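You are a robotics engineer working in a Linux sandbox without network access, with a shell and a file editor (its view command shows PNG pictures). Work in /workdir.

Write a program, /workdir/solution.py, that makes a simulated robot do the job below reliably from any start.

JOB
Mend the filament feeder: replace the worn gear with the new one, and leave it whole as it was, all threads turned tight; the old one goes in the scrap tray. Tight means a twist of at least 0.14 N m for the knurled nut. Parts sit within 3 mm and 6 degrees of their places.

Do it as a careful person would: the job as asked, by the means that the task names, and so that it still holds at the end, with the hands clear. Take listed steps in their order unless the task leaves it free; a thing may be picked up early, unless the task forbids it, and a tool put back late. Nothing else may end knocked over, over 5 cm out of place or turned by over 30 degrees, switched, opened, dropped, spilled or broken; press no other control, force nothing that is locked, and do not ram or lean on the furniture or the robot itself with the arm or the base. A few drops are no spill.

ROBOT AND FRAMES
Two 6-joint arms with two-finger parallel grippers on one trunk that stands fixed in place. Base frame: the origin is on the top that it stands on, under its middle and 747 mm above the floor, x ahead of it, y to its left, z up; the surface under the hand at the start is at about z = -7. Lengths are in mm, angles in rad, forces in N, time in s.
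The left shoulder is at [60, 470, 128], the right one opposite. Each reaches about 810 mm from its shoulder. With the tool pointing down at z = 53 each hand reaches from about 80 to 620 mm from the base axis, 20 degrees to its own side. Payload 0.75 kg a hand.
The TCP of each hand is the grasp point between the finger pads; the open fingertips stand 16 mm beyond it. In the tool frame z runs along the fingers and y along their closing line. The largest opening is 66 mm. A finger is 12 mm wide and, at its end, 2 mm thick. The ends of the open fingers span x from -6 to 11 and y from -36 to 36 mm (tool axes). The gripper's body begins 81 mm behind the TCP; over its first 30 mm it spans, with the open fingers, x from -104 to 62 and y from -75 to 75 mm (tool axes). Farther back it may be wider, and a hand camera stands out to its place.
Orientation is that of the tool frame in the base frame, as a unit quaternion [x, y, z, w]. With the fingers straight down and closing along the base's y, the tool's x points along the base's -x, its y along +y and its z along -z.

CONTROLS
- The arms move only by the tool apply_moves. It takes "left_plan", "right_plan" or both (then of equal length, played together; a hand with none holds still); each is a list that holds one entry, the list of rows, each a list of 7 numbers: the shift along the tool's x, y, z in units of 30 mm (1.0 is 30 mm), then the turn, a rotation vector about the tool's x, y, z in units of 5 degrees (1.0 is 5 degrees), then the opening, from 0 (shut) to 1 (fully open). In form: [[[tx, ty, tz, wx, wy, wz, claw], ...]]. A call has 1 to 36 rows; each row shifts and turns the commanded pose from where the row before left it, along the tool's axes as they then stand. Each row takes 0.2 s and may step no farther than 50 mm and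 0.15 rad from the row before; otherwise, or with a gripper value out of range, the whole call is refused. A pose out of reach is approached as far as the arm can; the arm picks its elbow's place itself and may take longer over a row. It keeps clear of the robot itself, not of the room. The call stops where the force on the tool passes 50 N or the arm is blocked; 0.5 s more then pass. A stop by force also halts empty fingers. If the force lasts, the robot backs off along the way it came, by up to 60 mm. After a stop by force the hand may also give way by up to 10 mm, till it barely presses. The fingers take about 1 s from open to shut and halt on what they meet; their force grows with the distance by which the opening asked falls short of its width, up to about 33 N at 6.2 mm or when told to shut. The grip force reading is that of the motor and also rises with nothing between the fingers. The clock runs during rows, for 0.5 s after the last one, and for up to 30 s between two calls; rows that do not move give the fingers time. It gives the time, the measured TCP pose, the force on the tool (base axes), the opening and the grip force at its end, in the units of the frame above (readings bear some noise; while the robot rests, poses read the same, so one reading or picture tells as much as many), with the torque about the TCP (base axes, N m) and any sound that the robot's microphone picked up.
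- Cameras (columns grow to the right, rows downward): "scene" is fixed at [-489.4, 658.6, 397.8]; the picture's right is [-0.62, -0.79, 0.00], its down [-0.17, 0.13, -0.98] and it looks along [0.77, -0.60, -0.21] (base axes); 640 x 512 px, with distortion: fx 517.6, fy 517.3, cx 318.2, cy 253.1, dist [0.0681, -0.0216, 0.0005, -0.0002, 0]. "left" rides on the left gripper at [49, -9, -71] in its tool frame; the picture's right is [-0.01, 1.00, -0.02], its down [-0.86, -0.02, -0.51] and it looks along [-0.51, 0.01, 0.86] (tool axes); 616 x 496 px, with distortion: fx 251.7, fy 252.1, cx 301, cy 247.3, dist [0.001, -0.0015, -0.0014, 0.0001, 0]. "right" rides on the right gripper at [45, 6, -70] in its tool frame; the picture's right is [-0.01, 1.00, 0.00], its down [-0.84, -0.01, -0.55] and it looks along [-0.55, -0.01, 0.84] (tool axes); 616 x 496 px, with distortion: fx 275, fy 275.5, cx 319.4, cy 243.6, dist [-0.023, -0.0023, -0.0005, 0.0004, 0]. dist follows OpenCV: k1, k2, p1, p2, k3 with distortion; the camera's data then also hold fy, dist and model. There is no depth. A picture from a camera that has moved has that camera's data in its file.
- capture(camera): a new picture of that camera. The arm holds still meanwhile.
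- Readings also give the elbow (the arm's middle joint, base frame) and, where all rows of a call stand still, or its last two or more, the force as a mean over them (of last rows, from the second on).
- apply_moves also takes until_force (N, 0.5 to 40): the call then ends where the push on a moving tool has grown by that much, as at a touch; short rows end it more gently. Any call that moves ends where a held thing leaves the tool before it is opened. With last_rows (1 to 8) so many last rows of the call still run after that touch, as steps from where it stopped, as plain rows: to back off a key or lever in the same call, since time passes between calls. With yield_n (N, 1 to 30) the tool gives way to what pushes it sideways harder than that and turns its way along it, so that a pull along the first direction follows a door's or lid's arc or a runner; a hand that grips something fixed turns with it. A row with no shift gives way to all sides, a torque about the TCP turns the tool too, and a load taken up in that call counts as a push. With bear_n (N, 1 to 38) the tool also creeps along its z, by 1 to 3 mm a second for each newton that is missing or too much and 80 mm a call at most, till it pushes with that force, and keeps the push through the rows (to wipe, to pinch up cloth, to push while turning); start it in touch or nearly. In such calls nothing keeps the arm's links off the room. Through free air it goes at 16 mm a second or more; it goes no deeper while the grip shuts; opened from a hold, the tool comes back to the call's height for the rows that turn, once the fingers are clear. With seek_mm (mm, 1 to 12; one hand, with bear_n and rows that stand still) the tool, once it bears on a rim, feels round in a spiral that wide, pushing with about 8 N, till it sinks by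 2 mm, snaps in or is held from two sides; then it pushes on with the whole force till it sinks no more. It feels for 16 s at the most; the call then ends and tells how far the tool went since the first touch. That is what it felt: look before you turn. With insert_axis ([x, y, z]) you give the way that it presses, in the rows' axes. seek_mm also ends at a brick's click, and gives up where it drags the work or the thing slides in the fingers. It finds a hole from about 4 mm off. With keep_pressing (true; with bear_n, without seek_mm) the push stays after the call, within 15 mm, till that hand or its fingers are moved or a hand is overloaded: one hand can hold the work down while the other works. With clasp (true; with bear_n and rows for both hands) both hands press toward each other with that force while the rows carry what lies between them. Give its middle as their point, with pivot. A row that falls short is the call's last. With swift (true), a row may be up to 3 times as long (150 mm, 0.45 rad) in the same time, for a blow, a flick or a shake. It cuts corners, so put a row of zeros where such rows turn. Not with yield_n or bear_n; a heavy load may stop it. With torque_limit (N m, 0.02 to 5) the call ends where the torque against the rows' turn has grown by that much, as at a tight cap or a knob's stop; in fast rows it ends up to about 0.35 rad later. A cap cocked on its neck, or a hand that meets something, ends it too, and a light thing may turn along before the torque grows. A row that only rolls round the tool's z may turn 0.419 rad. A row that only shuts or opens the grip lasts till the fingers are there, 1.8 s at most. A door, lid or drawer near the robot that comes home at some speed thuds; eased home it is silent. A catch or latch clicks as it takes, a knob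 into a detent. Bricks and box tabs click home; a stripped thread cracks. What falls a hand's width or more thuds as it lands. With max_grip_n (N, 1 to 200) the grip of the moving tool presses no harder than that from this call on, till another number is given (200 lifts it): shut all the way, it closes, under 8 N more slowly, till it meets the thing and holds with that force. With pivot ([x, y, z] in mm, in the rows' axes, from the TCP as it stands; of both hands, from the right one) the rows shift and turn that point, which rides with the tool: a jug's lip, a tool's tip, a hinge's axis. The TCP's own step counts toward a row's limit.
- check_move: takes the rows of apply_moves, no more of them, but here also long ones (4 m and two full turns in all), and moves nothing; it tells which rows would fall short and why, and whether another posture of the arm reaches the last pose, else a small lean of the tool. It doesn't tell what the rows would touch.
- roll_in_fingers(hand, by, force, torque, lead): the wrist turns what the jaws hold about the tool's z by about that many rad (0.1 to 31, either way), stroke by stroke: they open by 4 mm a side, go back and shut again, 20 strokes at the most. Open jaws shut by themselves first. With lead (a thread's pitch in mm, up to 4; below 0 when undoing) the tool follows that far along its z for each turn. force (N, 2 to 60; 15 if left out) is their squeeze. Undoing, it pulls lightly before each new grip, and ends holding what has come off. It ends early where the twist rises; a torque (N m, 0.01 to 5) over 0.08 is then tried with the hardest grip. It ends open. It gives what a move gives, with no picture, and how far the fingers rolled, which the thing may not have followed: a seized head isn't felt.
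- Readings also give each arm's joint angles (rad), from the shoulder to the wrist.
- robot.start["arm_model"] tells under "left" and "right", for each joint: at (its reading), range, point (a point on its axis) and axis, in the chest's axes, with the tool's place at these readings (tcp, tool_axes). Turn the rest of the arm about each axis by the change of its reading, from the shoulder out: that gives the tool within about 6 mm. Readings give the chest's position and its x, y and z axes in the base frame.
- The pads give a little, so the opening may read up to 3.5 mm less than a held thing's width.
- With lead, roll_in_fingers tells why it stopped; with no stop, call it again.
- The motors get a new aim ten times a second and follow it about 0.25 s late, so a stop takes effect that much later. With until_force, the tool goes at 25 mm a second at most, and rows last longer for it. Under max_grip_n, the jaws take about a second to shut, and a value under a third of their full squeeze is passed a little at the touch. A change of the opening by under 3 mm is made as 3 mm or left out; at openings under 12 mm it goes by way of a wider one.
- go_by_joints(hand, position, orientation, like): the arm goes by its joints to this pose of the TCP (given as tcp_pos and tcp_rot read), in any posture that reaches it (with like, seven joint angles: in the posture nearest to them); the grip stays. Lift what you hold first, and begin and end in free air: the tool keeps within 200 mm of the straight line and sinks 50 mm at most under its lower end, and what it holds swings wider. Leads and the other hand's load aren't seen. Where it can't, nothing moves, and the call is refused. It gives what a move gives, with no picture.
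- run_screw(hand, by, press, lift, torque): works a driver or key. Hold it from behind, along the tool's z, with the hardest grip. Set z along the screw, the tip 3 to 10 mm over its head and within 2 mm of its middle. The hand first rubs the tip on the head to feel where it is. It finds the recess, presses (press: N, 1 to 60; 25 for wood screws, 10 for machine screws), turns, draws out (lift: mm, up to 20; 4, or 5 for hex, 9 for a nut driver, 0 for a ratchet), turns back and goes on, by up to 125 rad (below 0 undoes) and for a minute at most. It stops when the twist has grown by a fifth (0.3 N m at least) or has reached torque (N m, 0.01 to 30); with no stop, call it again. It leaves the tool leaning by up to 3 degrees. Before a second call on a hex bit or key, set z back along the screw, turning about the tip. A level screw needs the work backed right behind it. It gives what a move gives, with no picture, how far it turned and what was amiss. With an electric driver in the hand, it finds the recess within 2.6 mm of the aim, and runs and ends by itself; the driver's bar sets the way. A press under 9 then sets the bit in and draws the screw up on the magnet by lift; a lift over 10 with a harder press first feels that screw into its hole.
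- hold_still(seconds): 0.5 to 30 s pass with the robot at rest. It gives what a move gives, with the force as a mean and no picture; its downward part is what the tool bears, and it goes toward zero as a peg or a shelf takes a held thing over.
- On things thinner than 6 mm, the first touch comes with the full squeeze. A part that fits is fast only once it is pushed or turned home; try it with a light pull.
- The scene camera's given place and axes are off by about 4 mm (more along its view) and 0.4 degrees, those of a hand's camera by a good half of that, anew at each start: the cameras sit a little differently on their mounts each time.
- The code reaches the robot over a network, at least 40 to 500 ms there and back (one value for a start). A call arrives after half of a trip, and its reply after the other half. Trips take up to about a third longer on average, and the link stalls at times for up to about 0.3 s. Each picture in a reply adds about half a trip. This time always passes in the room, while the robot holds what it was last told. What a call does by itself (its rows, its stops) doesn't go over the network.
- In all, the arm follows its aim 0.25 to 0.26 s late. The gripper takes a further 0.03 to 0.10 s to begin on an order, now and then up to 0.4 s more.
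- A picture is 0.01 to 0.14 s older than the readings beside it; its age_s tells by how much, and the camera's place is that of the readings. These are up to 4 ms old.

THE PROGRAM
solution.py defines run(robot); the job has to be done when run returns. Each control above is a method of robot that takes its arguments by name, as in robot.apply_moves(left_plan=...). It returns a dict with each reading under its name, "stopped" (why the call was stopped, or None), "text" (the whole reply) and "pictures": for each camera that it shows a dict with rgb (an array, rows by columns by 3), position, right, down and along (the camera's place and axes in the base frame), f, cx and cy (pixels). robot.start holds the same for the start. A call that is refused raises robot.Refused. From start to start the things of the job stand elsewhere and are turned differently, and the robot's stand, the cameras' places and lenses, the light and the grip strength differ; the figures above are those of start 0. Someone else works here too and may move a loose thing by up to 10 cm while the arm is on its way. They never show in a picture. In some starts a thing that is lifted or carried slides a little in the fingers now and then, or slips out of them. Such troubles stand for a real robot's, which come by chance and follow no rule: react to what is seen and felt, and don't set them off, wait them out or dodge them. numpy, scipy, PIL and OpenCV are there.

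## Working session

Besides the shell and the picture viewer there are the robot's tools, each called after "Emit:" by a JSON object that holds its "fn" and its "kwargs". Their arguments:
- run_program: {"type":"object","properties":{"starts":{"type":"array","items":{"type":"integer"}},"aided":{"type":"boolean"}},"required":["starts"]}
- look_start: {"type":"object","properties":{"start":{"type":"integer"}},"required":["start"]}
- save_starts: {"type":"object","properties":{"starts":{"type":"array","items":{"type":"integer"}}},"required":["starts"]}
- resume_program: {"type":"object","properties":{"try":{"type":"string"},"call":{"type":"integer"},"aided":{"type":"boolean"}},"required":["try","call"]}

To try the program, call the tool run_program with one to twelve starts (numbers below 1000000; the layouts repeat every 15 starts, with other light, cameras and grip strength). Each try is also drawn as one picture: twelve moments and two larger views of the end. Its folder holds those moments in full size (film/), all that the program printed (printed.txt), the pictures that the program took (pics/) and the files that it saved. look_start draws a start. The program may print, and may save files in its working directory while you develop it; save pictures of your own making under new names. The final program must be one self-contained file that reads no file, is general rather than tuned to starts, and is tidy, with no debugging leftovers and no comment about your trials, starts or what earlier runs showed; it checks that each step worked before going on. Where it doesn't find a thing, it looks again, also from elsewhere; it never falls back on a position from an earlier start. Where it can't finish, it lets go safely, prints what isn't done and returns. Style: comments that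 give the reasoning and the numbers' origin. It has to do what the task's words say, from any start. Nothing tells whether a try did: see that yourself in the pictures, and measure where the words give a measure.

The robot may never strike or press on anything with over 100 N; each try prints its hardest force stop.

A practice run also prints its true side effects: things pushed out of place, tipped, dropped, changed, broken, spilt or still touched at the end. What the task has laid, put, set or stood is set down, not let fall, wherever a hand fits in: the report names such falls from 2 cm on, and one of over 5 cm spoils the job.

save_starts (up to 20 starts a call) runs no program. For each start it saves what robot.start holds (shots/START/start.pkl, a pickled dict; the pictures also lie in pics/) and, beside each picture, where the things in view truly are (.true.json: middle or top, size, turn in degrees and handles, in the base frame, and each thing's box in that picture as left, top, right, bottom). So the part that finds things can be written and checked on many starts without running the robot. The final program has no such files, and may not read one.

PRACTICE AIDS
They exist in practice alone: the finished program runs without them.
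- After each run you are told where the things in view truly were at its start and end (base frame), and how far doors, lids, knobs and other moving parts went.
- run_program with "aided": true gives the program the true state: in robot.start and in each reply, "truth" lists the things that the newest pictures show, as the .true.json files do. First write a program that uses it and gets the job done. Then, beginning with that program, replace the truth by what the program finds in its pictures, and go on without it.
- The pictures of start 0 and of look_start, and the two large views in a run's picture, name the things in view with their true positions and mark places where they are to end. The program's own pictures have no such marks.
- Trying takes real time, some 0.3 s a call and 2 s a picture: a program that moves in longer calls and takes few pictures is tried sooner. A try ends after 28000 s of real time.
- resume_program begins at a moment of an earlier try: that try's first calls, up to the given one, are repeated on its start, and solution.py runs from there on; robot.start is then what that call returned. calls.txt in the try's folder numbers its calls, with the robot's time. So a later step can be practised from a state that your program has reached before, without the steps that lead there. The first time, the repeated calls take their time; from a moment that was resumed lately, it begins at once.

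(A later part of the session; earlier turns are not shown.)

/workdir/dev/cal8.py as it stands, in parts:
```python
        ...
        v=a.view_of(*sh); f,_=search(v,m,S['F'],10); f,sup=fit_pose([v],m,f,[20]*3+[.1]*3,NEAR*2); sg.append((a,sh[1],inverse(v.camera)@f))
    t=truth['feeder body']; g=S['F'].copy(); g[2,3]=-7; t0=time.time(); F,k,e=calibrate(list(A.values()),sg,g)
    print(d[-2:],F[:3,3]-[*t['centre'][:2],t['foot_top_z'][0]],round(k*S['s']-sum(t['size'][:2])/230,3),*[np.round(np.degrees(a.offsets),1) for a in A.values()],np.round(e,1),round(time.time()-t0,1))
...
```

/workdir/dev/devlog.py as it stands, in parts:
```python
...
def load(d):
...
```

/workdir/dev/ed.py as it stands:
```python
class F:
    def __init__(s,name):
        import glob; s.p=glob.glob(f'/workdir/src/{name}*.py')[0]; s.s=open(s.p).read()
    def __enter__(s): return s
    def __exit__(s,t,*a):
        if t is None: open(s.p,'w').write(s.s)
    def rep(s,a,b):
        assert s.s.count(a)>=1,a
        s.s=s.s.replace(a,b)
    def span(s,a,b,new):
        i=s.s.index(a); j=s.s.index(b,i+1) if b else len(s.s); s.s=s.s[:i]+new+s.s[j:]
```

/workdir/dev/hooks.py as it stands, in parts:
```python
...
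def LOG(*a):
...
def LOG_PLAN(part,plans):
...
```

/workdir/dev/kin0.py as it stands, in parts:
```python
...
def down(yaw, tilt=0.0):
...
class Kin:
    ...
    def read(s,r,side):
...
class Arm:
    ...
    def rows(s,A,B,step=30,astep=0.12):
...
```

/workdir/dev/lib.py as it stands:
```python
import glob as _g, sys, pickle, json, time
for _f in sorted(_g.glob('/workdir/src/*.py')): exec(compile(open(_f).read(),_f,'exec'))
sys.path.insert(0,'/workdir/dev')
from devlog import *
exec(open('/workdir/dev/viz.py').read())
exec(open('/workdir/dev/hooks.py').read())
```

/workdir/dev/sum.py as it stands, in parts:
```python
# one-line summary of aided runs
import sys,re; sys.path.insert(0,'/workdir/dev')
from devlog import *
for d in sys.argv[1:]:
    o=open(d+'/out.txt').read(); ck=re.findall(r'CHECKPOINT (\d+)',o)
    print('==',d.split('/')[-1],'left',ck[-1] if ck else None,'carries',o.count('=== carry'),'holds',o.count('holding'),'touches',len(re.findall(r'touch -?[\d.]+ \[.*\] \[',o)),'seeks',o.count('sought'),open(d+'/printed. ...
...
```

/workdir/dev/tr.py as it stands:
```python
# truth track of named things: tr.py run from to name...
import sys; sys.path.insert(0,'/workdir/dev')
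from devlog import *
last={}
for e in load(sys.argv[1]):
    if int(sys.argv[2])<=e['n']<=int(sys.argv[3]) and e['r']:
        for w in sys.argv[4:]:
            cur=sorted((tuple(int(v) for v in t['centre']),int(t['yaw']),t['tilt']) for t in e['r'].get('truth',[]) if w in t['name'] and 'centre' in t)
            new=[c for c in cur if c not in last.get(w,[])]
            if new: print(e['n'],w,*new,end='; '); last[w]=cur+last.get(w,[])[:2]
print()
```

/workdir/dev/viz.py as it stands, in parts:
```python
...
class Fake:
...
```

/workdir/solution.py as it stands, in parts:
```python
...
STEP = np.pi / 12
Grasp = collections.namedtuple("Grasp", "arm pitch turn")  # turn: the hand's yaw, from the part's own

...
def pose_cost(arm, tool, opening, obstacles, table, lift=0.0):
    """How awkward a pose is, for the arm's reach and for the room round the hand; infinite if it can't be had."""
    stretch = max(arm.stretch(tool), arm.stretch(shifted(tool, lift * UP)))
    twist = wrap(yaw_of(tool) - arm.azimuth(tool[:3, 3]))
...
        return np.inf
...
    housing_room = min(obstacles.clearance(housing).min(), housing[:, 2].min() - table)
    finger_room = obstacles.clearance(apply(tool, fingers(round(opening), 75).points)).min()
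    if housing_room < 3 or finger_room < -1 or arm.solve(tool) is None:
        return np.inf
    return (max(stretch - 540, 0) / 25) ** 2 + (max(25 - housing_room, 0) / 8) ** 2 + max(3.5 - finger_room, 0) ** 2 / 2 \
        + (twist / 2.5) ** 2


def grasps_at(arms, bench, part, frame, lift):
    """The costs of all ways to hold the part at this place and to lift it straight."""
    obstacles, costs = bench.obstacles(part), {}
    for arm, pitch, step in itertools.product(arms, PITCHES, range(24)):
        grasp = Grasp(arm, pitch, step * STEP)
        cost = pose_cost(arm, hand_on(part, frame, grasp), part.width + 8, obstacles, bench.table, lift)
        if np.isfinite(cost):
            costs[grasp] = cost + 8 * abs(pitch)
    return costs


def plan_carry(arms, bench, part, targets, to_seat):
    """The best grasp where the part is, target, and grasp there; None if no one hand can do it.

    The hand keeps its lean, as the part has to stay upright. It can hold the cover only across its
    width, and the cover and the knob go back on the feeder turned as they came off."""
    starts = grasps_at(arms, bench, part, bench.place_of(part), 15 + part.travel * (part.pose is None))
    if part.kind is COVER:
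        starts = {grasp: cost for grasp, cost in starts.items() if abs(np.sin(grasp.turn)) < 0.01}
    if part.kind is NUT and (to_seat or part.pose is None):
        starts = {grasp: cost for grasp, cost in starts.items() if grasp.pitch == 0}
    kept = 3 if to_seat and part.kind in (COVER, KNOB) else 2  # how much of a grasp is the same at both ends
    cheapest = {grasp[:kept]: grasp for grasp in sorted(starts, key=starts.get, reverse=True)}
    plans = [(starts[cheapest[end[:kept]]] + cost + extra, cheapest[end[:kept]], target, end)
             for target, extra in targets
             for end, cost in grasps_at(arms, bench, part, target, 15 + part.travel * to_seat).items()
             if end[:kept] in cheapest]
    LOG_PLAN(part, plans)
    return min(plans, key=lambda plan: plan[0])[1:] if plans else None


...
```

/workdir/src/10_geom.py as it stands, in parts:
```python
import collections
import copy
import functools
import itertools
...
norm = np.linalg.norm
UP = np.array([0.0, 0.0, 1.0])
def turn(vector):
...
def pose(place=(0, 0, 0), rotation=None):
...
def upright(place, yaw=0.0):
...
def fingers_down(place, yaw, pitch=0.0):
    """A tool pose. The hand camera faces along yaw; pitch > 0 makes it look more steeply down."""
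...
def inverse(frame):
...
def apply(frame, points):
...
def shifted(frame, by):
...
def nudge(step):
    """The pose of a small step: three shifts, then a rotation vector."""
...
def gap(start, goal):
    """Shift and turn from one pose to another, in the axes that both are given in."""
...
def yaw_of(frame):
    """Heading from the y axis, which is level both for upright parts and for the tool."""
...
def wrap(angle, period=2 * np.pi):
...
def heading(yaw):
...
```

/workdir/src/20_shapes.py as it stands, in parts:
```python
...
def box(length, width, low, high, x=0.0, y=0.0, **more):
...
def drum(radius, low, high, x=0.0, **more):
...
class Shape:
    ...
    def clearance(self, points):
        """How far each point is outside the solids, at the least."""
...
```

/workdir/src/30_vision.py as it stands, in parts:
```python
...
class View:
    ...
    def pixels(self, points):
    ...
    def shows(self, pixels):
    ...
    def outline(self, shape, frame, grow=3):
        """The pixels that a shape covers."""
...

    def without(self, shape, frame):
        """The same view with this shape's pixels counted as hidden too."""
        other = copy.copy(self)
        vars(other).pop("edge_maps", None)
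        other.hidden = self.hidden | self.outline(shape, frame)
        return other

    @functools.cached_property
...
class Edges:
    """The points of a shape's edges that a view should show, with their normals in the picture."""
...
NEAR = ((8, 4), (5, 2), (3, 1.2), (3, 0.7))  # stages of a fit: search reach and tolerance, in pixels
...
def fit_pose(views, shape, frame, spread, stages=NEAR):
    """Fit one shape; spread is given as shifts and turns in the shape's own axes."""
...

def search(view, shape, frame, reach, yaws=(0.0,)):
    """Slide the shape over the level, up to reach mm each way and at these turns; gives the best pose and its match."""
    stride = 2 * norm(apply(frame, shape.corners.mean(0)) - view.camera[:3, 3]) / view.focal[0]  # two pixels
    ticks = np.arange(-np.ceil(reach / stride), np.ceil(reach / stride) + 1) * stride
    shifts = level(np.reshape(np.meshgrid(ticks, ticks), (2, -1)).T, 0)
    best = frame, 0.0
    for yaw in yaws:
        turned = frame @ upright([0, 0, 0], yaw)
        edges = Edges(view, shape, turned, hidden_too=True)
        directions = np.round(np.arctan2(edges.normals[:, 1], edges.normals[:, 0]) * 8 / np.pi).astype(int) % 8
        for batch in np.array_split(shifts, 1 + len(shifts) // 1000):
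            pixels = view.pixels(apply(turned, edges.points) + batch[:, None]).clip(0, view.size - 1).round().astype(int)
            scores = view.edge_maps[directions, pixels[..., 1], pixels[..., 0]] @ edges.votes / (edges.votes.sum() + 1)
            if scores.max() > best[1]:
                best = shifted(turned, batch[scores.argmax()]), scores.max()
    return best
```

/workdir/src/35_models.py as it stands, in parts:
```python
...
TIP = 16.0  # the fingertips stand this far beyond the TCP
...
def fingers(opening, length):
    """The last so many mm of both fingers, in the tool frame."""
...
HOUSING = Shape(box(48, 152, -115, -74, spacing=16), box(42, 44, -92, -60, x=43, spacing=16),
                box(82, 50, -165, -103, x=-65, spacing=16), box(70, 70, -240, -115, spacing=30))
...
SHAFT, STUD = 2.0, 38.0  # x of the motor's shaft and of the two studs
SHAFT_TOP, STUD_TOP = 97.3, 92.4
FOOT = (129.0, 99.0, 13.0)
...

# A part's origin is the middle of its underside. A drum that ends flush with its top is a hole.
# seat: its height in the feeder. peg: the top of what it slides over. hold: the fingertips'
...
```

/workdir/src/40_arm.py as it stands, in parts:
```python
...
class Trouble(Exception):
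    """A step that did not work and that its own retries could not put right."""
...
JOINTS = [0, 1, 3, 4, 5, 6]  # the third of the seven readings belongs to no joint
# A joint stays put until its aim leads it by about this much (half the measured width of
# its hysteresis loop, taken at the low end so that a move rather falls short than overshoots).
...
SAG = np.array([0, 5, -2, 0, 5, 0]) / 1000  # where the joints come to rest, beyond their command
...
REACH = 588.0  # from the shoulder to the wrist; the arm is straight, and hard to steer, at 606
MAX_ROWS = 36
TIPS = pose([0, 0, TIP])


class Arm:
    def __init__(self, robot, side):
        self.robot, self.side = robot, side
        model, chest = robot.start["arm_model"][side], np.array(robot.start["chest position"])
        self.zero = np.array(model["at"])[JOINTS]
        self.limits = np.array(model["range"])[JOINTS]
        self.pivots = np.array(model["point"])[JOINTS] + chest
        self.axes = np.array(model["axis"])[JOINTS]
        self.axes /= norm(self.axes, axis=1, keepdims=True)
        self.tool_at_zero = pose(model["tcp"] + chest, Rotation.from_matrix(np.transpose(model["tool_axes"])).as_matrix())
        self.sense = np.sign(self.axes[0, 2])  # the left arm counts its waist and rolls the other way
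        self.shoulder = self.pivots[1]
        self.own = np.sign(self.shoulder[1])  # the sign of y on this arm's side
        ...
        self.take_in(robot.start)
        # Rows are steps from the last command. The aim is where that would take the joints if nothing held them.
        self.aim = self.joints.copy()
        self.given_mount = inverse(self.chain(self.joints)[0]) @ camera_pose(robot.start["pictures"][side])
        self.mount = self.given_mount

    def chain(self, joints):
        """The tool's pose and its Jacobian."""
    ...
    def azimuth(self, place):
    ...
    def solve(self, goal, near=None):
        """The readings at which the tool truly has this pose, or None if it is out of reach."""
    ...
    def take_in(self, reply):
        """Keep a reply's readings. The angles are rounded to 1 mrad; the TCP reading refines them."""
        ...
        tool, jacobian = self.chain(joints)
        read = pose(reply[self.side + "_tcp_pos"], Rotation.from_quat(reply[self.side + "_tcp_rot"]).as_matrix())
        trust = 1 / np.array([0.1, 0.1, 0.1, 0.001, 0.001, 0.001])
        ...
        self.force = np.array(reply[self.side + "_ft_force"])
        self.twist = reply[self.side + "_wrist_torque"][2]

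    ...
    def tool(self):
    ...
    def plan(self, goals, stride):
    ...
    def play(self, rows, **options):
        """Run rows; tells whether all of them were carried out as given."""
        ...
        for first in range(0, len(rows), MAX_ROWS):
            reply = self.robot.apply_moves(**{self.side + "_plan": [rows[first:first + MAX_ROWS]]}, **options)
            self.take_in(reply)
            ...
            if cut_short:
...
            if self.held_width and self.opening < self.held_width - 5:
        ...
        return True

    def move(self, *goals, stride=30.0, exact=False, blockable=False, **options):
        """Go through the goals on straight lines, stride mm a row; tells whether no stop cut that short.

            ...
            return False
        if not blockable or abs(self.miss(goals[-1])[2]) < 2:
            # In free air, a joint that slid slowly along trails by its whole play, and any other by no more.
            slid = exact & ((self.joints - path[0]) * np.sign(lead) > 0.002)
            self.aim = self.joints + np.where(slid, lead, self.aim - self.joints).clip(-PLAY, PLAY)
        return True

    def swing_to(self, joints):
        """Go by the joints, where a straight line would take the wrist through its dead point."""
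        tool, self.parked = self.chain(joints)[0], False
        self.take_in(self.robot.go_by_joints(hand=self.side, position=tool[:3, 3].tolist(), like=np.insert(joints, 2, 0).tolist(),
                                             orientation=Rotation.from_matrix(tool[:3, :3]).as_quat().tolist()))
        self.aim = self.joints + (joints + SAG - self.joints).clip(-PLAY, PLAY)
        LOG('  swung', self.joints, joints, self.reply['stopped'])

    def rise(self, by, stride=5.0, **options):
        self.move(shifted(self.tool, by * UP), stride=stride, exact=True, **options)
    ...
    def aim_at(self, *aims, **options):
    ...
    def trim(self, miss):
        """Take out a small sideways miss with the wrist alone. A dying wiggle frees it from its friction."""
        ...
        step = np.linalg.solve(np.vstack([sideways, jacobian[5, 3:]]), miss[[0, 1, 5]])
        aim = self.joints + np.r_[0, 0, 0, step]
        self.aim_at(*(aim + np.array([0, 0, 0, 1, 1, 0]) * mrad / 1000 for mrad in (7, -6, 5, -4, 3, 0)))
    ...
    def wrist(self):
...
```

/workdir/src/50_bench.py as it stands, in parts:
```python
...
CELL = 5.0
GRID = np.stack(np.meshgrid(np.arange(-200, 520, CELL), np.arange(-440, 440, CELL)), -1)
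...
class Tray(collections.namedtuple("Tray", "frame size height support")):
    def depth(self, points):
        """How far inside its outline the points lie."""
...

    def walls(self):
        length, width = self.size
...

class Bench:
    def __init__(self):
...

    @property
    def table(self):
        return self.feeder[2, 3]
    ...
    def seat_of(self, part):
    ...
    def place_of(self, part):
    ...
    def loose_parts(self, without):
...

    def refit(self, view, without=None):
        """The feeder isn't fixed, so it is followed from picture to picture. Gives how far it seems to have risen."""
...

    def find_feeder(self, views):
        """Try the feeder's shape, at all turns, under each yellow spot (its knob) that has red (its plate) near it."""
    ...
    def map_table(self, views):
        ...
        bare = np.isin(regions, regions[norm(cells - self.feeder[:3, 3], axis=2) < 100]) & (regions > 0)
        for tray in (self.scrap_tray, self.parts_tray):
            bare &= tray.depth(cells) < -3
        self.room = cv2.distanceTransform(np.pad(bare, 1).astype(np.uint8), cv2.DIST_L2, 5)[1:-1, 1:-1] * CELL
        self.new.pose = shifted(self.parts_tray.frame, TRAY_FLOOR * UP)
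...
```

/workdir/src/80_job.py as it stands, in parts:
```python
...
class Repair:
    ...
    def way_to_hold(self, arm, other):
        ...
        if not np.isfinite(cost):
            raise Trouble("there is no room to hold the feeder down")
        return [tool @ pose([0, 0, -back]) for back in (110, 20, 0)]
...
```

```bash
cd /workdir && cat > dev/tight.py <<'E'
import sys,re; sys.path.insert(0,'/workdir/dev')
from devlog import *
for d in sys.argv[1:]:
    o=open(d+'/out.txt').read(); L=load(d)
    for m in re.finditer(r'(\d+)   stroke [^\n]*\n(?:(?!   stroke).)*?\n(\d+)   tighten',o,re.S):
        a,b=int(m[1]),int(m[2]); print(d[5:],end=': '); base=None
        for e in L:
            if a<=e['n']<=b+1 and e['name']=='apply_moves':
                s=[k[:-5] for k in e['kw'] if 'plan' in k][0]; r=e['r']; T=r['truth']; f=[t for t in T if t['name']=='feeder body'][0]
                n=min([t for t in T if 'nut' in t['name']],key=lambda t:np.linalg.norm(np.subtract(t['centre'],r[s+'_tcp_pos'])))
                if base is None: base=n['yaw']-f['yaw'],f['yaw']
                if e['kw'][s+'_plan'][0][0][6]==0 or e['n']==b+1: print('%d/%d/%.2f'%((base[0]-n['yaw']+f['yaw']+180)%360-180,base[1]-f['yaw'],r[s+'_wrist_torque'][2]),end=' ')
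        print()
E
python dev/tight.py runs/023_start{2,5,12} runs/020_start0; python - <<'E'
import sys; sys.path.insert(0,'dev')
from devlog import *
for e in load('runs/023_start2'):
    if 664<=e['n']<=678 and e['name']=='apply_moves':
        r=e['r']; print(e['n'],len(e['kw']['left_plan'][0]),r['left_tcp_pos'],r['left_joint angles'],r['left_ft_force'],r['stopped'])
E
grep "^32[0-3]\|^31" runs/023_start1/out.txt | cut -c1-260 | head -3
```

```text
023_start2: 0/0/-0.28 0/0/0.04 0/0/0.33 1/0/0.32 1/0/0.24 3/0/0.31 4/0/0.27 5/0/0.41 5/0/0.33 6/0/0.28 6/0/-0.01 
023_start5: 0/0/-0.29 0/0/-0.01 0/0/0.16 0/0/0.28 0/0/0.20 0/0/0.34 1/0/0.27 1/0/0.42 1/0/0.33 2/0/0.29 2/0/0.04 
023_start5: 0/0/-0.23 0/0/-0.02 0/0/0.20 2/0/0.19 2/0/0.06 2/0/0.17 3/0/0.24 4/0/0.25 6/0/0.27 8/0/0.36 8/0/0.20 10/0/0.32 10/0/0.20 11/0/0.33 12/0/0.33 12/0/0.25 13/0/0.34 14/0/0.30 13/1/0.27 15/1/0.38 15/1/0.30 15/1/0.27 16/1/0.46 16/1/0.41 17/1/0.33 17/1/0.06 
023_start12: 0/0/-0.35 -1/0/-0.03 -1/0/0.17 -1/0/0.29 0/0/0.22 0/0/0.29 0/0/0.23 0/0/0.36 1/0/0.29 1/0/0.22 2/0/0.38 2/0/0.27 3/0/0.48 4/0/0.33 4/0/0.28 4/0/0.03 
023_start12: 0/0/-0.19 0/0/0.00 0/0/0.27 1/1/0.29 2/1/0.21 3/1/0.27 5/1/0.31 6/1/0.20 7/1/0.32 8/1/0.28 8/1/0.18 9/1/0.33 10/1/0.25 11/1/0.39 12/1/0.29 12/1/0.21 13/1/0.39 14/1/0.25 15/1/0.42 16/1/0.32 16/1/0.24 17/1/0.41 18/1/0.36 18/1/0.27 18/3/0.27 19/3/0.46 19/3/0.36 20/3/0.34 20/3/0.00 
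020_start0: 0/0/0.01 0/0/0.02 0/0/0.14 0/0/0.02 0/0/0.10 0/0/0.15 1/0/0.26 1/0/0.35 1/0/0.28 1/0/0.22 2/0/0.38 2/0/0.32 2/0/0.30 2/0/0.05 
020_start0: 0/0/-0.25 0/0/-0.06 0/0/0.15 0/0/0.18 0/0/0.26 1/0/0.39 1/0/0.30 1/0/0.25 1/0/0.39 2/0/0.31 2/0/0.27 2/0/0.43 3/0/0.34 3/0/0.32 3/0/0.07 
664 14 [291.3, 13.9, 101.3] [1.101, 0.586, 0.0, 1.131, 0.0, 1.429, -2.69] [0.6, 0.0, 0.2] None
665 2 [291.4, 12.4, 101.2] [1.101, 0.586, 0.0, 1.133, 0.002, 1.421, -2.7] [2.7, -5.1, 1.7] None
666 1 [291.5, 12.5, 101.2] [1.101, 0.586, 0.0, 1.133, 0.002, 1.421, -2.7] [-0.2, -0.8, 0.3] None
667 14 [292.3, 12.2, 101.4] [1.101, 0.586, 0.0, 1.131, 0.002, 1.419, 2.688] [-0.7, -1.7, -0.1] None
669 2 [290.5, 14.3, 96.0] [1.1, 0.595, 0.0, 1.134, 0.005, 1.428, 2.688] [-4.0, 5.0, -0.1] None
670 2 [292.2, 14.8, 97.8] [1.096, 0.592, 0.0, 1.134, 0.005, 1.428, 2.683] [3.8, -7.9, -1.3] None
671 1 [291.7, 14.7, 100.0] [1.098, 0.583, 0.0, 1.141, 0.003, 1.421, 2.686] [5.3, -11.2, 0.4] None
672 6 [290.5, 13.8, 100.7] [1.101, 0.581, 0.0, 1.141, 0.003, 1.417, 2.686] [-0.5, 1.2, -1.6] None
673 1 [290.5, 13.7, 100.9] [1.101, 0.581, 0.0, 1.14, 0.003, 1.417, 2.686] [-3.1, 7.3, -0.9] None
674 6 [290.6, 14.6, 101.6] [1.101, 0.581, 0.0, 1.138, 0.0, 1.426, 2.688] [-4.1, 6.2, -2.2] None
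675 6 [291.3, 13.6, 104.0] [1.101, 0.581, 0.0, 1.129, 0.0, 1.428, 2.688] [-1.2, 2.5, -2.3] None
676 6 [291.6, 13.6, 105.5] [1.101, 0.581, 0.0, 1.126, -0.002, 1.435, 2.69] [0.2, -1.7, -0.2] None
677 1 [292.0, 13.7, 106.1] [1.101, 0.581, 0.0, 1.124, -0.002, 1.436, 2.69] [-0.3, 2.4, -1.1] None
678 2 [292.3, 12.7, 106.9] [1.101, 0.581, 0.0, 1.122, 0.0, 1.433, 2.69] [0.2, -0.2, 0.0] None
311   grip cover True 34.6 [ 2.11  0.   17.4 ]
312     pull 4 [-0.02 -0.54  2.41] [ 0.6 -1.4 -3.5]
313   draw cover 4.89 [ 0.3 -1.4 -3.9] pop
```

```bash
cd /workdir && cat > dev/play1.py <<'E'
exec(open('/workdir/dev/lib.py').read())
S={}
for run in sorted(_g.glob('runs/02[23]_*')):
    L=load(run)
    for side in ('left','right'):
        a=Arm(Fake(L[0]['r']),side); cmd=a.joints.copy(); E=[]
        for e in L[1:]:
            if e['name']=='go_by_joints' and e['kw']['hand']==side: a.take_in(e['r']); cmd=a.joints.copy(); E.append(None)
            if e['name']!='apply_moves' or side+'_plan' not in e['kw']: continue
            q0=a.joints; r=e['r']; a.take_in(r); rows=np.array(e['kw'][side+'_plan'][0])
            if r['stopped'] or 'bear_n' in e['kw'] or any('approached' in k for k in r): cmd=a.joints.copy(); E.append(None); continue
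            T=a.chain(cmd)[0]; P=T
            for row in rows: P=T; T=T@nudge(row[:6]*([30]*3+[np.radians(5)]*3))
            c=a.solve(T,a.joints); p=a.solve(P,c) if c is not None else None
            if p is None: cmd=a.joints.copy(); E.append(None); continue
            f=[t for t in L[0]['r']['truth'] if t['name']=='feeder body'][0]['centre']
            loaded=rows[0,6]==0 and norm(a.tool[:2,3]-f[:2])<70 and a.tool[2,3]<f[2]+72 or rows[0,6]==0 and a.tool[2,3]<30
            E.append(dict(dq=(a.joints-q0)*1e3,lead=(c-a.joints)*1e3,last=(c-p)*1e3,loaded=loaded,n=len(rows),q=a.joints,call=e['n'])); cmd=c
        if len(E)>60: S[run[5:]+side[0]]=E
pickle.dump(S,open('/tmp/play.pkl','wb'))
for k,E in S.items():
    W=[[] for j in range(6)]; last=[None]*6
    for e in E:
        if e is None or np.abs(e['dq'][:3]).max()>150: last=[None]*6; continue
        if e['loaded']: continue
        for j in (0,1,2,4):
            if abs(e['dq'][j])>2 and np.abs(e['last'][:5]).max()<25 and not(j==4 and e['n']==6):
                s=np.sign(e['dq'][j])
                if last[j] and last[j][0]==-s: W[j].append(s*(e['lead'][j]-last[j][1])/2)
                last[j]=(s,e['lead'][j])
    print(k,*['j%d n%d %s'%(j,len(W[j]),np.percentile(W[j],[15,50,85]).round(1)) for j in(0,1,2,4) if W[j]])
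E
python dev/play1.py
```

```text
022_start1l j0 n4 [-4.9 -0.9  0.5] j1 n1 [12.3 12.3 12.3] j2 n1 [2.9 2.9 2.9]
022_start12r j0 n4 [-0.2  0.5  1. ] j2 n4 [1.9 3.5 7.7] j4 n4 [-1.3  0.6  3.7]
022_start13r j0 n1 [0.2 0.2 0.2] j1 n1 [9.8 9.8 9.8] j2 n3 [ 6.8  9.6 11.5] j4 n4 [2.1 2.5 5.4]
022_start14l j0 n9 [0.8 1.3 2.5] j1 n4 [ 5.1 10.9 11.8] j2 n8 [1.8 6.3 7.2] j4 n8 [-0.7  1.4  2.8]
022_start2r j0 n7 [-0.7  0.7  1.8] j1 n2 [12.1 12.9 13.7] j2 n7 [0.4 2.8 4.6] j4 n6 [-2.1 -1.8  1.2]
022_start3l j0 n1 [3. 3. 3.] j1 n2 [15.2 15.8 16.4] j2 n3 [2.7 3.9 8.8] j4 n3 [1.9 2.3 4. ]
022_start4l j0 n4 [-0.   0.9  1.7] j1 n2 [10.5 11.4 12.3] j2 n3 [ 8.5 10.3 11.6] j4 n3 [-0.6  3.2  6.3]
022_start5r j0 n1 [2. 2. 2.] j1 n1 [11.9 11.9 11.9] j2 n1 [7.9 7.9 7.9] j4 n2 [-0.8  0.9  2.6]
023_start1l j0 n11 [0.  0.5 1.6] j1 n8 [10.1 12.  12.7] j2 n11 [2.5 5.2 7.5] j4 n16 [-0.   2.4  4.4]
023_start12r j0 n20 [-0.2  1.6  2. ] j1 n9 [10.1 13.1 14.7] j2 n28 [1.7 4.3 6.3] j4 n26 [-1.5  0.9  3.3]
023_start2l j0 n3 [0.3 0.7 4.1] j1 n5 [12.9 14.  16. ] j2 n27 [1.  2.4 5.3] j4 n17 [-2.7  1.2  2.7]
023_start2r j0 n13 [0.1 1.  1.8] j1 n6 [15.6 15.8 16.9] j2 n37 [-2.   2.   5.7] j4 n30 [-1.7  0.6  4.6]
023_start5r j0 n29 [-0.4  0.2  1.9] j1 n20 [ 9.4 10.4 12.8] j2 n20 [3.  5.1 6.3] j4 n21 [0.5 2.2 4.1]
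```

```bash
cd /workdir && cat > dev/play2.py <<'E'
import pickle,numpy as np,itertools
S=pickle.load(open('/tmp/play.pkl','rb'))
def go(j,P0,sp,qp,qb,R=1.5,reset=5):
    Y=[]
    for k,E in S.items():
        x=np.array([0,P0],float); C=np.diag([25,sp**2]).astype(float)
        for e in E:
            if e is None: x[0]=[0,5,-2,0,5,0][j]; C[0,:]=C[:,0]=0; C[0,0]=reset**2; continue
            m=np.linalg.norm(e['dq'][:5])/1000; C=C+np.diag([qb**2*(m+.01),qp**2*(m+.01)])
            if e['loaded']: continue
            lead=e['lead'][j]+x[0]; wig=j in(3,4) and e['n']==6 and np.abs(e['last'][:3]).max()<.3
            if wig or abs(e['dq'][j])>2 and np.abs(e['last'][:5]).max()<40:
                s=0 if wig else np.sign(e['dq'][j]); H=np.array([1,-s]); y=-(lead-s*x[1])
                if m<.05: Y.append(y)
                K=C@H/(H@C@H+R*R); x+=K*y; C=C-np.outer(K,H@C); x[1]=max(x[1],0)
            else: x[0]+=np.clip(lead,-x[1]-SL,x[1]+SL)-lead
    return np.mean(np.abs(Y)).round(2),np.percentile(np.abs(Y),95).round(1),len(Y)
for j,Ps in ((0,(2.5,1)),(1,(11.5,13)),(2,(7,4.5)),(3,(3,2)),(4,(3,1.5))):
    SL=0; print(j,'old',go(j,Ps[0],0,0,300))
    res=[]
    for P0,sp,qp,qb,SL in itertools.product(Ps,(0,2.5),(0,2),(2,5,12),(0,3)): res.append((go(j,P0,sp,qp,qb),P0,sp,qp,qb,SL))
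    for r in sorted(res)[:3]: print('    ',*map(str,r[0]),r[1:])
    print('    best fixed',[(float(r[0][0]),r[1:]) for r in sorted(res) if r[2]==r[3]==0][0])
E
python dev/play2.py
```

```text
0 old (np.float64(2.6), np.float64(6.0), 236)
     1.85 4.4 236 (2.5, 2.5, 0, 2, 3)
     1.87 4.4 236 (1, 0, 0, 2, 3)
     1.88 4.4 236 (1, 2.5, 0, 2, 3)
    best fixed (1.87, (1, 0, 0, 2, 3))
1 old (np.float64(3.99), np.float64(14.0), 129)
     3.7 11.0 129 (11.5, 0, 0, 5, 3)
     3.7 11.6 129 (11.5, 0, 0, 2, 3)
     3.7 11.7 129 (11.5, 2.5, 0, 5, 3)
    best fixed (3.7, (11.5, 0, 0, 5, 3))
2 old (np.float64(6.8), np.float64(15.8), 306)
     4.92 11.4 306 (4.5, 2.5, 0, 5, 3)
     4.92 11.5 306 (7, 2.5, 0, 5, 3)
     4.95 11.3 306 (4.5, 0, 0, 2, 3)
    best fixed (4.95, (4.5, 0, 0, 2, 3))
3 old (np.float64(2.62), np.float64(6.8), 753)
     2.01 4.9 753 (2, 0, 0, 2, 3)
     2.04 5.0 753 (2, 2.5, 0, 2, 3)
     2.05 5.0 753 (3, 2.5, 0, 2, 3)
    best fixed (2.01, (2, 0, 0, 2, 3))
4 old (np.float64(3.31), np.float64(8.8), 829)
     2.84 7.5 829 (1.5, 0, 0, 2, 3)
     2.86 7.2 829 (1.5, 0, 0, 5, 3)
     2.9 7.4 829 (1.5, 2.5, 0, 5, 3)
    best fixed (2.84, (1.5, 0, 0, 2, 3))
```

```bash
cd /workdir && grep '!' runs/023_start1/out.txt | tail -8 | cut -c1-250 | head -3; python - <<'E'
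import sys; sys.path.insert(0,'dev')
from devlog import *
for e in load('runs/023_start1'):
    if 315<=e['n']<=320 and e['name']=='apply_moves':
        r=e['r']; print(e['n'],len(e['kw']['left_plan'][0]),r['left_tcp_pos'],r['left_joint angles'],r['left_ft_force'],r['stopped'])
E
python dev/tr.py runs/023_start12 0 999 'feeder body' | tr ';' '\n' | awk -F'), ' '{split($2,a,","); if (a[1]!=l) printf "%s:%s ", $1, a[1]; l=a[1]}' | sed 's/ feeder body ((/ /g;s/, 44//g'; grep "stroke\|draw .* nut" runs/023_start12/out.txt | cut -c1-22 | tr '\n' ' '
```

```text
71     ! left  {'heard': 'pop'}
317     ! left  {'left hand out of reach, approached as far as the arm can': "row 10 (row 10: the arm would meet the robot's body; short by 12.0 mm and 0.105 rad)"}
318     ! left  {'left hand out of reach, approached as far as the arm can': "row 1 (row 1: the arm would meet the robot's body; short by 8.0 mm and 0.035 rad)"}
315 6 [132.5, 53.8, 108.6] [1.379, 0.267, 0.0, 1.62, 0.044, 1.251, 0.188] [0.9, -1.3, -4.8] None
316 3 [132.0, 54.1, 136.3] [1.379, 0.241, 0.0, 1.562, 0.044, 1.335, 0.192] [0.4, -0.6, -4.1] None
317 20 [38.3, 80.6, 135.0] [1.602, 0.134, 0.0, 1.716, 0.051, 1.281, -0.515] [1.7, -7.8, 1.8] None
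318 32 [38.3, 80.6, 135.0] [1.602, 0.134, 0.0, 1.716, 0.051, 1.281, -0.515] [0.7, -7.6, 1.2] None
319 36 [38.3, 80.6, 135.0] [1.602, 0.134, 0.0, 1.716, 0.051, 1.281, -0.515] [0.9, -7.7, 0.1] None
0 321, -99:-107  239 321, -100:-108  462 321, -102:-109  491 321, -102:-110  506 322, -103:-109  522 321, -104:-110  540 321, -104:-115  590 321, -104:-116  625 320, -103:-117  636 320, -103:-116  646 319, -102:-118  656 319, -101:-119  671 319, -101:-120  704 319, -101:-121  725 320, -103:-123  : 136   draw first nut 0 147   draw first nut - 163   draw first nut 0 181   draw first nut 6 229   draw second nut  241   draw second nut  252   draw second nut  263   draw second nut  274   draw second nut  292   draw second nut  448   draw first nut 0 462   stroke 4.18 True 470   stroke 3.61 True 479   stroke 3.01 True 491   stroke 2.3 True  506   stroke 1.71 True 521   stroke 1.31 True 532   stroke 0.55 True 540   stroke 0.0 False 590   draw second nut  610   stroke 3.85 True 625   stroke 3.12 True 636   stroke 2.5 True  646   stroke 2.72 True 656   stroke 1.82 True 671   stroke 1.12 True 683   stroke 1.18 True 691   stroke 0.68 Fals 
```

```bash
cd /workdir && python - <<'E'
exec(open('dev/ed.py').read())
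with F('10') as f:
    f.rep("import copy\n","import contextlib\nimport copy\n")
with F('30') as f:
    f.rep('''def search(view, shape, frame, reach, yaws=(0.0,)):
    """Slide the shape over the level, up to reach mm each way and at these turns; gives the best pose and its match."""
''','''def search(view, shape, frame, reach, yaws=(0.0,), allowed=None):
    """Slide the shape over the level, up to reach mm each way and at these turns; gives the best pose and its match.

    allowed(places) may tell which places are worth a try."""
''')
    f.rep('''    best = frame, 0.0
    for yaw in yaws:
''','''    if allowed:
        shifts = shifts[allowed(frame[:3, 3] + shifts)]
    best = frame, 0.0
    for yaw in yaws if len(shifts) else ():
''')
    f.rep('''    def without(self, shape, frame):
        """The same view with this shape's pixels counted as hidden too."""
        other = copy.copy(self)
        vars(other).pop("edge_maps", None)
        other.hidden = self.hidden | self.outline(shape, frame)
        return other
''','''    def masked(self, mask):
        other = copy.copy(self)
        vars(other).pop("edge_maps", None)
        other.hidden = self.hidden | mask
        return other

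    def without(self, shape, frame):
        """The same view with this shape's pixels counted as hidden too."""
        return self.masked(self.outline(shape, frame))

    def without_edges(self, shape, frame):
        """Hides only the shape's edges, so that what lies on it can still be found."""
        edges, mask = Edges(self, shape, frame), np.zeros(self.hidden.shape, np.uint8)
        along = 2 * edges.normals[:, ::-1] * [1, -1]
        cv2.polylines(mask, np.stack([edges.pixels - along, edges.pixels + along], 1).round().astype(np.int32), False, 1, 3)
        return self.masked(mask > 0)
''')
with F('35') as f:
    f.span("# A part's origin",None,'''# A part's origin is the middle of its underside. A thin drum that ends flush with a face is a hole.
# seat: its height in the feeder. peg: the top of what it slides over. hold: the fingertips'
# height above its underside, which keeps them off the idler (gear) or the cover (nut, knob).
# waist: where it is pinched to be stood up again; None if it has no side to lie on.
Kind = collections.namedtuple("Kind", "shape seat peg hold waist")
GEAR = Kind(Shape(drum(10.35, 0, 20.2), drum(4.2, 19, 20.2), drum(4.2, 0, 1)), 54.0, SHAFT_TOP, 10.5, 11.0)
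COVER = Kind(Shape(box(94, 36, 0, 8), drum(7, 7, 8, x=SHAFT), drum(2.8, 7, 8, x=STUD), drum(2.8, 7, 8, x=-STUD)),
             76.0, STUD_TOP, 1.5, None)
NUT = Kind(Shape(drum(7, 0, 4), drum(10.9, 4, 13), drum(2.7, 12, 13), drum(2.7, 0, 1)), 84.0, STUD_TOP, 4.0, 9.0)
KNOB = Kind(Shape(drum(13.75, 0, 14), drum(4.2, 0, 1)), 87.0, SHAFT_TOP, 2.0, 9.0)


''')
with F('40') as f:
    f.span("# A joint stays put","SAG =",'''# A joint stays put until its aim leads it by about this much (half the measured width of its hysteresis loop).
PLAY = np.array([1.5, 11.5, 5.0, 2.0, 2.0, 1.0]) / 1000
''')
    f.rep('''        self.aim = self.joints.copy()
''','''        self.aim = self.joints.copy()
        self.doubt = np.full(6, LOST)
''')
    f.rep('''MAX_ROWS = 36
''','''MAX_ROWS = 36
LOST = 10.0  # the doubt about the aim after a stop: (5 mrad)^2, in units of what one move tells, (1.5 mrad)^2
''')
    f.rep("self.aim = self.joints + SAG  # a stop takes the command back to where the tool is",
          "self.aim, self.doubt = self.joints + SAG, np.full(6, LOST)  # a stop takes the command back to the tool")
    f.span("        if not blockable or abs(","    def swing_to",'''        if not blockable or abs(self.miss(goals[-1])[2]) < 2:
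            self.learn_aim(path[0], slowly=exact)
        return True

    def learn_aim(self, before, slowly=True, shaken=False):
        """Correct the aim after a move in free air, by a Kalman filter for each joint.

        A joint that slid slowly along trails by its whole play, a shaken one by nothing, and any other by little more."""
        moved, lead = self.joints - before, self.aim - self.joints
        self.doubt = self.doubt + 5 * norm(moved[:5]) + 0.2
        gain = (slowly & (np.abs(moved) > 0.0015) | shaken) * self.doubt / (self.doubt + 1)
        lead += gain * (np.where(shaken, 0, np.sign(moved) * PLAY) - lead)
        self.aim, self.doubt = self.joints + lead.clip(-PLAY - 0.003, PLAY + 0.003), self.doubt * (1 - gain)

''')
    f.rep("        self.aim = self.joints + (joints + SAG - self.joints).clip(-PLAY, PLAY)\n","        self.aim, self.doubt = self.joints + (joints + SAG - self.joints).clip(-PLAY, PLAY), np.full(6, LOST)\n")
    f.span("        aim = self.joints + np.r_[0, 0, 0, step]","    @property\n    def wrist",'''        before, shaken = self.joints, np.array([0, 0, 0, 1, 1, 0], bool)
        self.aim_at(*(before + np.r_[0, 0, 0, step] + shaken * mrad / 1000 for mrad in (7, -6, 5, -4, 3, 0)))
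        self.learn_aim(before, shaken=shaken)

    def settle(self, goal, within=0.5, height=1.2):
        """Correct until the fingertips are at the goal, sideways and in height; the bounds widen as the tries go on.

        The big joints move in jerks of about a millimetre, so the last 3.5 mm are left to the wrist."""
        trimmed, unloaded = False, self.force[2]
        for slack in np.linspace(1, 2, 12):
            miss = self.miss(goal)
            held_up = miss[2] < 0 and self.force[2] > unloaded + 12
            if not held_up and (norm(miss[:2]) > 3.5 or abs(miss[2]) > height * slack or norm(miss[3:]) > 0.03 * slack):
                self.move(goal, stride=0.7, exact=True)
                trimmed = False
            elif trimmed and norm(miss[:2]) < within * slack or norm(miss[:2]) > 8:
                break
            else:
                self.trim(miss)
                trimmed = True
        LOG('    settle', round((slack - 1) * 11), self.miss(goal)[:3])

''')
with F('50') as f:
    f.span("    def walls(self)","class Bench",'''    def rim(self):
        return Shape(box(*self.size, self.height - 1, self.height))

    def walls(self):
        length, width = self.size
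        return Shape(*(box(8, width, 0, self.height, x=side * (length / 2 - 2)) for side in (1, -1)),
                     *(box(length, 8, 0, self.height, y=side * (width / 2 - 2)) for side in (1, -1))).moved(self.frame)


class Part:
    """Its pose is always an upright frame on what it rests on; if it has fallen over, its shape is turned instead."""

    def __init__(self, name, kind, x):
        self.name, self.kind, self.x = name, kind, x
        self.pose = None  # where it lies; None while it is on the feeder
        self.tipped = 0  # in quarter turns: 1 is on its side, with its top along x, and 2 is upside down

    def resize(self, size):
        shape = self.kind.shape.moved(np.diag([size, size, size, 1]))
        self.seat = pose(size * np.array([self.x, 0, self.kind.seat]))
        self.seated_shape = shape.moved(self.seat)
        self.length, self.width, height = np.ptp(shape.corners, axis=0)
        self.travel = size * (self.kind.peg - self.kind.seat)  # from its seat till it is free
        self.rests, self.holds = [pose()], [size * self.kind.hold, self.width / 2 - 6.5, 1.5]
        if self.kind.waist:
            self.rests.append(pose([-size * self.kind.waist, 0, self.width / 2], turn([0, np.pi / 2, 0])))
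        if self.kind in (NUT, KNOB):  # the others are the same either way up
            self.rests.append(pose([0, 0, height], turn([0, np.pi, 0])))
        self.shapes = [shape.moved(rest) for rest in self.rests]

    @property
    def shape(self):
        return self.shapes[self.tipped]

    @property
    def hold(self):
        return self.holds[self.tipped]

    def has_heading(self, tipped=None):
        return self.kind is COVER or (self.tipped if tipped is None else tipped) == 1


''')
    f.span("    def refit(self","    def find_feeder",'''    def refit(self, view, without=None, reach=40):
        """The feeder isn't fixed, so it is followed from picture to picture. Gives how far it seems to have risen."""
        model = self.model(without)
        for within, yaws in ((4, (0,)), (reach, np.arange(-0.4, 0.41, 0.05))):
            frame, _ = search(view, model, self.feeder, within, yaws)
            frame, support = fit_pose([view], model, frame, [3, 3, 3, 0.005, 0.005, 0.02], NEAR * 2)
            if support > 0.42:
                top = apply(frame, 90 * UP) - 90 * UP
                risen, self.feeder = top[2] - self.feeder[2, 3], upright(top, yaw_of(frame))
                LOG('  refit', support, top, np.degrees(yaw_of(frame)))
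                return risen
        LOG('  refit FAILED', support)
        return None

    def refit_scrap_tray(self, view):
        tray = self.scrap_tray
        for reach, yaws in ((6, (0,)), (110, np.arange(-0.5, 0.51, 0.05))):
            frame, _ = search(view, tray.rim(), tray.frame, reach, yaws)
            frame, support = fit_pose([view], tray.rim(), frame, [3, 3, 3, 0, 0, 0.03], NEAR[:2])
            LOG('  tray', support, gap(tray.frame, frame))
            if support > 0.55:
                self.scrap_tray = tray._replace(frame=upright([*frame[:2, 3], self.table], yaw_of(frame)))
                return True
        return False

    def height_on_peg(self, view, part):
        """How far above its seat the view shows the part, or None if it doesn't show it there."""
        frame, support = max((fit_pose([view], part.shapes[0], shifted(self.seat_of(part), lift * UP), [0.3, 0.3, 2, 0, 0, 0])
                              for lift in (0, 3.5)), key=lambda result: result[1])
        LOG('  on peg', part.name, support, frame[:3, 3] - self.seat_of(part)[:3, 3])
        return frame[2, 3] - self.seat_of(part)[2, 3] if support > 0.38 else None

    def unexplained(self, view, part):
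        """The view without the edges that belong to the feeder and the other parts."""
        view = view.without_edges(self.model(part), self.feeder)
        for other in self.loose_parts(part):
            view = view.without(other.shape, other.pose)
        return view

    def locate(self, view, part, reach):
        """Look for a loose part within reach of where it was; tells whether it is there."""
        view = self.unexplained(view, part)
        frame, match = search(view, part.shape, part.pose, reach, np.arange(-4, 5) * 0.05 if part.has_heading() else (0,))
        frame, support = fit_pose([view], part.shape, frame, [3, 3, 1.5, 0, 0, 0.1 * part.has_heading()], NEAR * 2)
        LOG('  locate', part.name, reach, match, support, frame[:3, 3], frame[:3, 3] - part.pose[:3, 3])
        if support > 0.42:
            part.pose = frame
        return support > 0.42

    def guess_place(self, view, part, near, reach, rejected):
        """Where the view shows something most like the part, lying any way up, on the table or on the feeder."""
        view = self.unexplained(view, part)
        for tray in (self.scrap_tray, self.parts_tray):
            view = view.without_edges(tray.rim(), tray.frame)

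        def allowed(places):
            fresh = np.all([norm(places[:, :2] - place[:2], axis=1) > 25 for place in rejected], axis=0)
            return fresh & (self.into_unknown(places) < 15) & view.shows(view.pixels(places))

        floors = [(upright([*near[:2], self.table + 2]), reach)]
        floors += [(shifted(self.feeder, self.size * z * UP), within) for z, within in ((13, 65), (54, 45), (84, 45))]
        frame, match = max((search(view, shape, floor, within, headings(part, tipped, np.pi), allowed)
                            for floor, within in floors for tipped, shape in enumerate(part.shapes)), key=lambda found: found[1])
        LOG('  guess', part.name, match, frame[:3, 3])
        return frame[:3, 3] if match > 0.2 else None

    def identify(self, views, part, place):
        """Tell from close views whether the part lies at this place, and which way up and round.

        Ways are compared by their total of well matched edges, as some differ only in showing a hole or a hub."""
        views, fits = [self.unexplained(view, part) for view in views], []
        for (tipped, shape), view in itertools.product(enumerate(part.shapes), views):
            start, _ = search(view, shape, upright(place), 14, headings(part, tipped, np.pi))
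            middle = shape.corners[:, 0].min() + shape.corners[:, 0].max()
            for way in (pose(), upright([middle, 0, 0], np.pi))[:1 + part.has_heading(tipped)]:
                frame, support = fit_pose(views, shape, start @ way, [4, 4, 5, 0, 0, 0.2 * part.has_heading(tipped)], NEAR[:3] * 2)
                seen = sum(Edges(view, shape, frame).votes.sum() for view in views)
                fits.append(((support - 0.4) * seen, support, tipped, frame))
        _, support, tipped, frame = max(fits, key=lambda found: found[0])
        LOG('  identify', part.name, tipped, support, frame[:3, 3], np.degrees(yaw_of(frame)), [(round(f[0]), f[2]) for f in fits])
        if support > 0.5:
            part.pose, part.tipped = frame, tipped
        return support > 0.5

    def into_unknown(self, points):
        """How far the points lie beyond the area that was seen to hold nothing tall, such as the leaflet."""
        cells = np.round((points[..., :2] - GRID[0, 0]) / CELL).clip(0, np.array(GRID.shape[1::-1]) - 1).astype(int)
        return self.unknown[cells[..., 1], cells[..., 0]]

    def free_spots(self, part, arms, shared=False):
        """A few places on bare table for the part, near the feeder and in easy reach (of both arms, if shared)."""
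        away = norm(GRID - self.feeder[:2, 3], axis=2)
        room = np.minimum(self.room, away - 70) - part.length / 2
        for other in self.loose_parts(part):
            room = np.minimum(room, norm(GRID - other.pose[:2, 3], axis=2) - (other.length + part.length) / 2)
        ways = np.linspace(GRID, np.broadcast_to(self.feeder[:2, 3], GRID.shape), 6)[:-1]
        hazard = 4 * self.into_unknown(ways).max(0) + 4 * np.maximum(135 - norm(ways, axis=3).min(0), 0)
        radii = [norm(GRID - arm.shoulder[:2], axis=2) for arm in arms]
        for radius in [np.maximum(*radii) - 100] if shared else radii:
            # The open fingers need 20 mm beside a part; more is better, should it be knocked.
            cost = np.abs(away - 150) + np.abs(radius - 400) / 4 + 5 * np.maximum(40 - room, 0) + hazard
            cost[(room < 14) | (radius < 220) | (radius > 560) | (norm(GRID, axis=2) < 130)] = np.inf
            for _ in range(2):
                if np.isfinite(cost.min()):
                    spot = GRID.reshape(-1, 2)[cost.argmin()]
                    yield upright([*spot, self.table]), cost.min() / 50
                    cost[norm(GRID - spot, axis=2) < 50] = np.inf

''')
    f.rep('''class Bench:''','''def headings(part, tipped, span):
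    """The turns to try in a search: steps that move the part's ends by about 3 mm."""
    return np.arange(0, span, 6 / part.length) if part.has_heading(tipped) else (0,)


class Bench:''')
    f.span("        for tray in (self.scrap_tray, self.parts_tray):\n            bare &=","        self.room =",'''        known = bare | (norm(cells - self.feeder[:3, 3], axis=2) < 120)
        for tray in (self.scrap_tray, self.parts_tray):
            bare &= tray.depth(cells) < -3
            known |= tray.depth(cells) > -15
        self.unknown = cv2.distanceTransform((~known).astype(np.uint8), cv2.DIST_L2, 5) * CELL
''')
E
cat > src/70_grasps.py <<'E'
# ---------------------------------------------------------------------------
# Grasps: which hand carries a part, and how it is turned at either end of the way.
# ---------------------------------------------------------------------------

PINCH = pose([2, 0, TIP - 4])  # the middle of the pads' ends
PITCHES = np.arange(-5, 6) * 0.13
TIPPING = (np.pi / 4, -np.pi / 4)  # going from one of these leans to the other stands a fallen part up
Grasp = collections.namedtuple("Grasp", "arm pitch turn")  # turn: the hand's yaw, from the part's own
Plan = collections.namedtuple("Plan", "cost start target end")


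def hand_on(part, frame, grasp):
    """The tool's pose on the part. A leaning pad's corner dips, so the hand stays higher for it."""
    height = part.hold + 4 * np.cos(grasp.pitch) + 6 * abs(np.sin(grasp.pitch))
    pinch = pose([0, 0, TIP - 4]) if part.kind is NUT and not part.tipped else PINCH  # on the wrist's axis, to be turned
    return fingers_down(frame[:3, 3] + height * UP, yaw_of(frame) + grasp.turn, grasp.pitch) @ inverse(pinch)


def span(part, grasp):
    """The part's width between the fingers."""
    return np.ptp(part.shape.corners @ heading(grasp.turn + np.pi / 2))


def pose_cost(arm, bench, tool, opening, obstacles, lift=0.0, bend=1):
    """How awkward a pose is, for the arm's reach and for the room round the hand; infinite if it can't be had.

    bend is the way that the wrist has to be bent: a straight one is hard to steer."""
    stretch = max(arm.stretch(tool), arm.stretch(shifted(tool, lift * UP)))
    twist = wrap(yaw_of(tool) - arm.azimuth(tool[:3, 3]))
    if not 170 < stretch < REACH - 4 or abs(twist) > 2.6:
        return np.inf
    housing = apply(tool, HOUSING.points)
    housing_room = min(obstacles.clearance(housing).min(), housing[:, 2].min() - bench.table + 5)
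    finger_room = obstacles.clearance(apply(tool, fingers(round(opening), 75).points)).min()
    joints = arm.solve(tool) if housing_room > 3 and finger_room > -1 else None
    if joints is None or bend * joints[4] < 0.25 or abs(joints[5]) > 2.7:
        return np.inf
    return ((max(stretch - 540, 0) / 25) ** 2 + (max(25 - housing_room, 0) / 8) ** 2 + max(3.5 - finger_room, 0) ** 2 / 2
            + (twist / 2.5) ** 2 + (bench.into_unknown(housing).max() / 30) ** 2)


def grasps_at(arms, bench, part, frame, pitches, lift=15):
    """The costs of all ways to hold the part at this place and to lift it straight."""
    obstacles, costs = bench.obstacles(part), {}
    for grasp in itertools.starmap(Grasp, itertools.product(arms, pitches, np.arange(24) * np.pi / 12)):
        cost = pose_cost(grasp.arm, bench, hand_on(part, frame, grasp), span(part, grasp) + 8, obstacles, lift)
        if np.isfinite(cost):
            costs[grasp] = cost + 8 * abs(grasp.pitch)
    return costs


def plan_carry(arms, bench, part, targets, to_seat=False, tipping=False):
    """The best grasp where the part is, target, and grasp there; None if no one hand can do it.

    The hand keeps its lean unless it is to tip the part. The cover and the knob go back on the feeder
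    turned as they came off, and a nut is turned on its stud by an upright hand."""

    def holds(grasp):
        if part.kind is COVER:  # only its width fits between the fingers
            return abs(np.sin(grasp.turn)) < 0.01
        if part.tipped == 1 and tipping:  # the hand leans toward the end that is to be on top
            return np.sign(grasp.pitch) * np.cos(grasp.turn) > 0.99
        return part.tipped != 1 or abs(np.sin(2 * grasp.turn)) < 0.01

    seated = part.pose is None
    pitches = TIPPING if tipping else (0,) if part.kind is NUT and (seated or to_seat) else PITCHES
    starts = grasps_at(arms, bench, part, bench.place_of(part), pitches, 15 + part.travel * seated)
    plans = []
    for target, extra in targets:
        ends = grasps_at(arms, bench, part, target, pitches, 15 + part.travel * to_seat)
        for start, end in itertools.product(filter(holds, starts), ends):
            if start.arm is not end.arm or end.pitch != (-start.pitch if tipping else start.pitch):
                continue
            if to_seat and part.kind in (COVER, KNOB) and start.turn != end.turn:
                continue
            cost = starts[start] + ends[end] + extra
            if part.tipped - tipping == 1:  # left on its side, it is easiest to stand up if it lies across the arm
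                lying = yaw_of(target) + end.turn - start.turn * (not tipping)
                cost += 5 * np.cos(lying - end.arm.azimuth(target[:3, 3])) ** 2
            plans.append(Plan(cost, start, target, end))
    LOG_PLAN(part, plans)
    return min(plans, key=lambda plan: plan.cost, default=None)


# Places on the feeder's plate and foot where fingertips can hold it down. Held at an edge, it would just tip.
HOLDS = ((22, 20, 54), (36, 20, 54), (-31, 20, 54), (-38, 20, 54), (15, 32, 13), (36, 10, 13), (-34, 10, 13))


def plan_hold(arm, other, bench):
    """Poses that bring the shut fingertips to 8 mm over such a place, slanting in under the other hand."""
    obstacles = bench.obstacles(None) + (HOUSING + fingers(round(other.opening), 90)).moved(other.tool)
    best = np.inf, None
    for (x, y, z), side in itertools.product(HOLDS, (1, -1)):
        tips = apply(bench.feeder, bench.size * np.array([x, side * y, z])) + 8 * UP
        for swing, lean, roll in itertools.product((-0.6, -0.3, 0, 0.3, 0.6), (1.0, 1.15, 1.25), (-1.57, 0, 1.57)):
            tool = fingers_down(tips, arm.azimuth(tips) + swing, -lean) @ upright([0, 0, -TIP], roll)
            way = [tool @ pose([0, 0, -back]) for back in (110, 60, 20, 0)]
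            cost = lean + 4 * abs(swing) + 10 * max(abs(x) / FOOT[0], y / FOOT[1])
            for frame in way[::-1]:
                if cost < best[0]:
                    cost += pose_cost(arm, bench, frame, 0, obstacles, bend=-1) / 2
            if cost < best[0]:
                best = cost, way
    if best[1] is None:
        raise Trouble("there is no room to hold the feeder down")
    LOG('  hold', best[0], apply(inverse(bench.feeder), (best[1][-1] @ TIPS)[:3, 3]), arm.solve(best[1][-1]))
    return best[1]


E
sed -i 's/def headings(part, tipped, span):/def headings(part, tipped):/; s/np.arange(0, span, 6/np.arange(0, np.pi, 6/; s/headings(part, tipped, np.pi)/headings(part, tipped)/' src/50_bench.py
```

```text
(no output)
```

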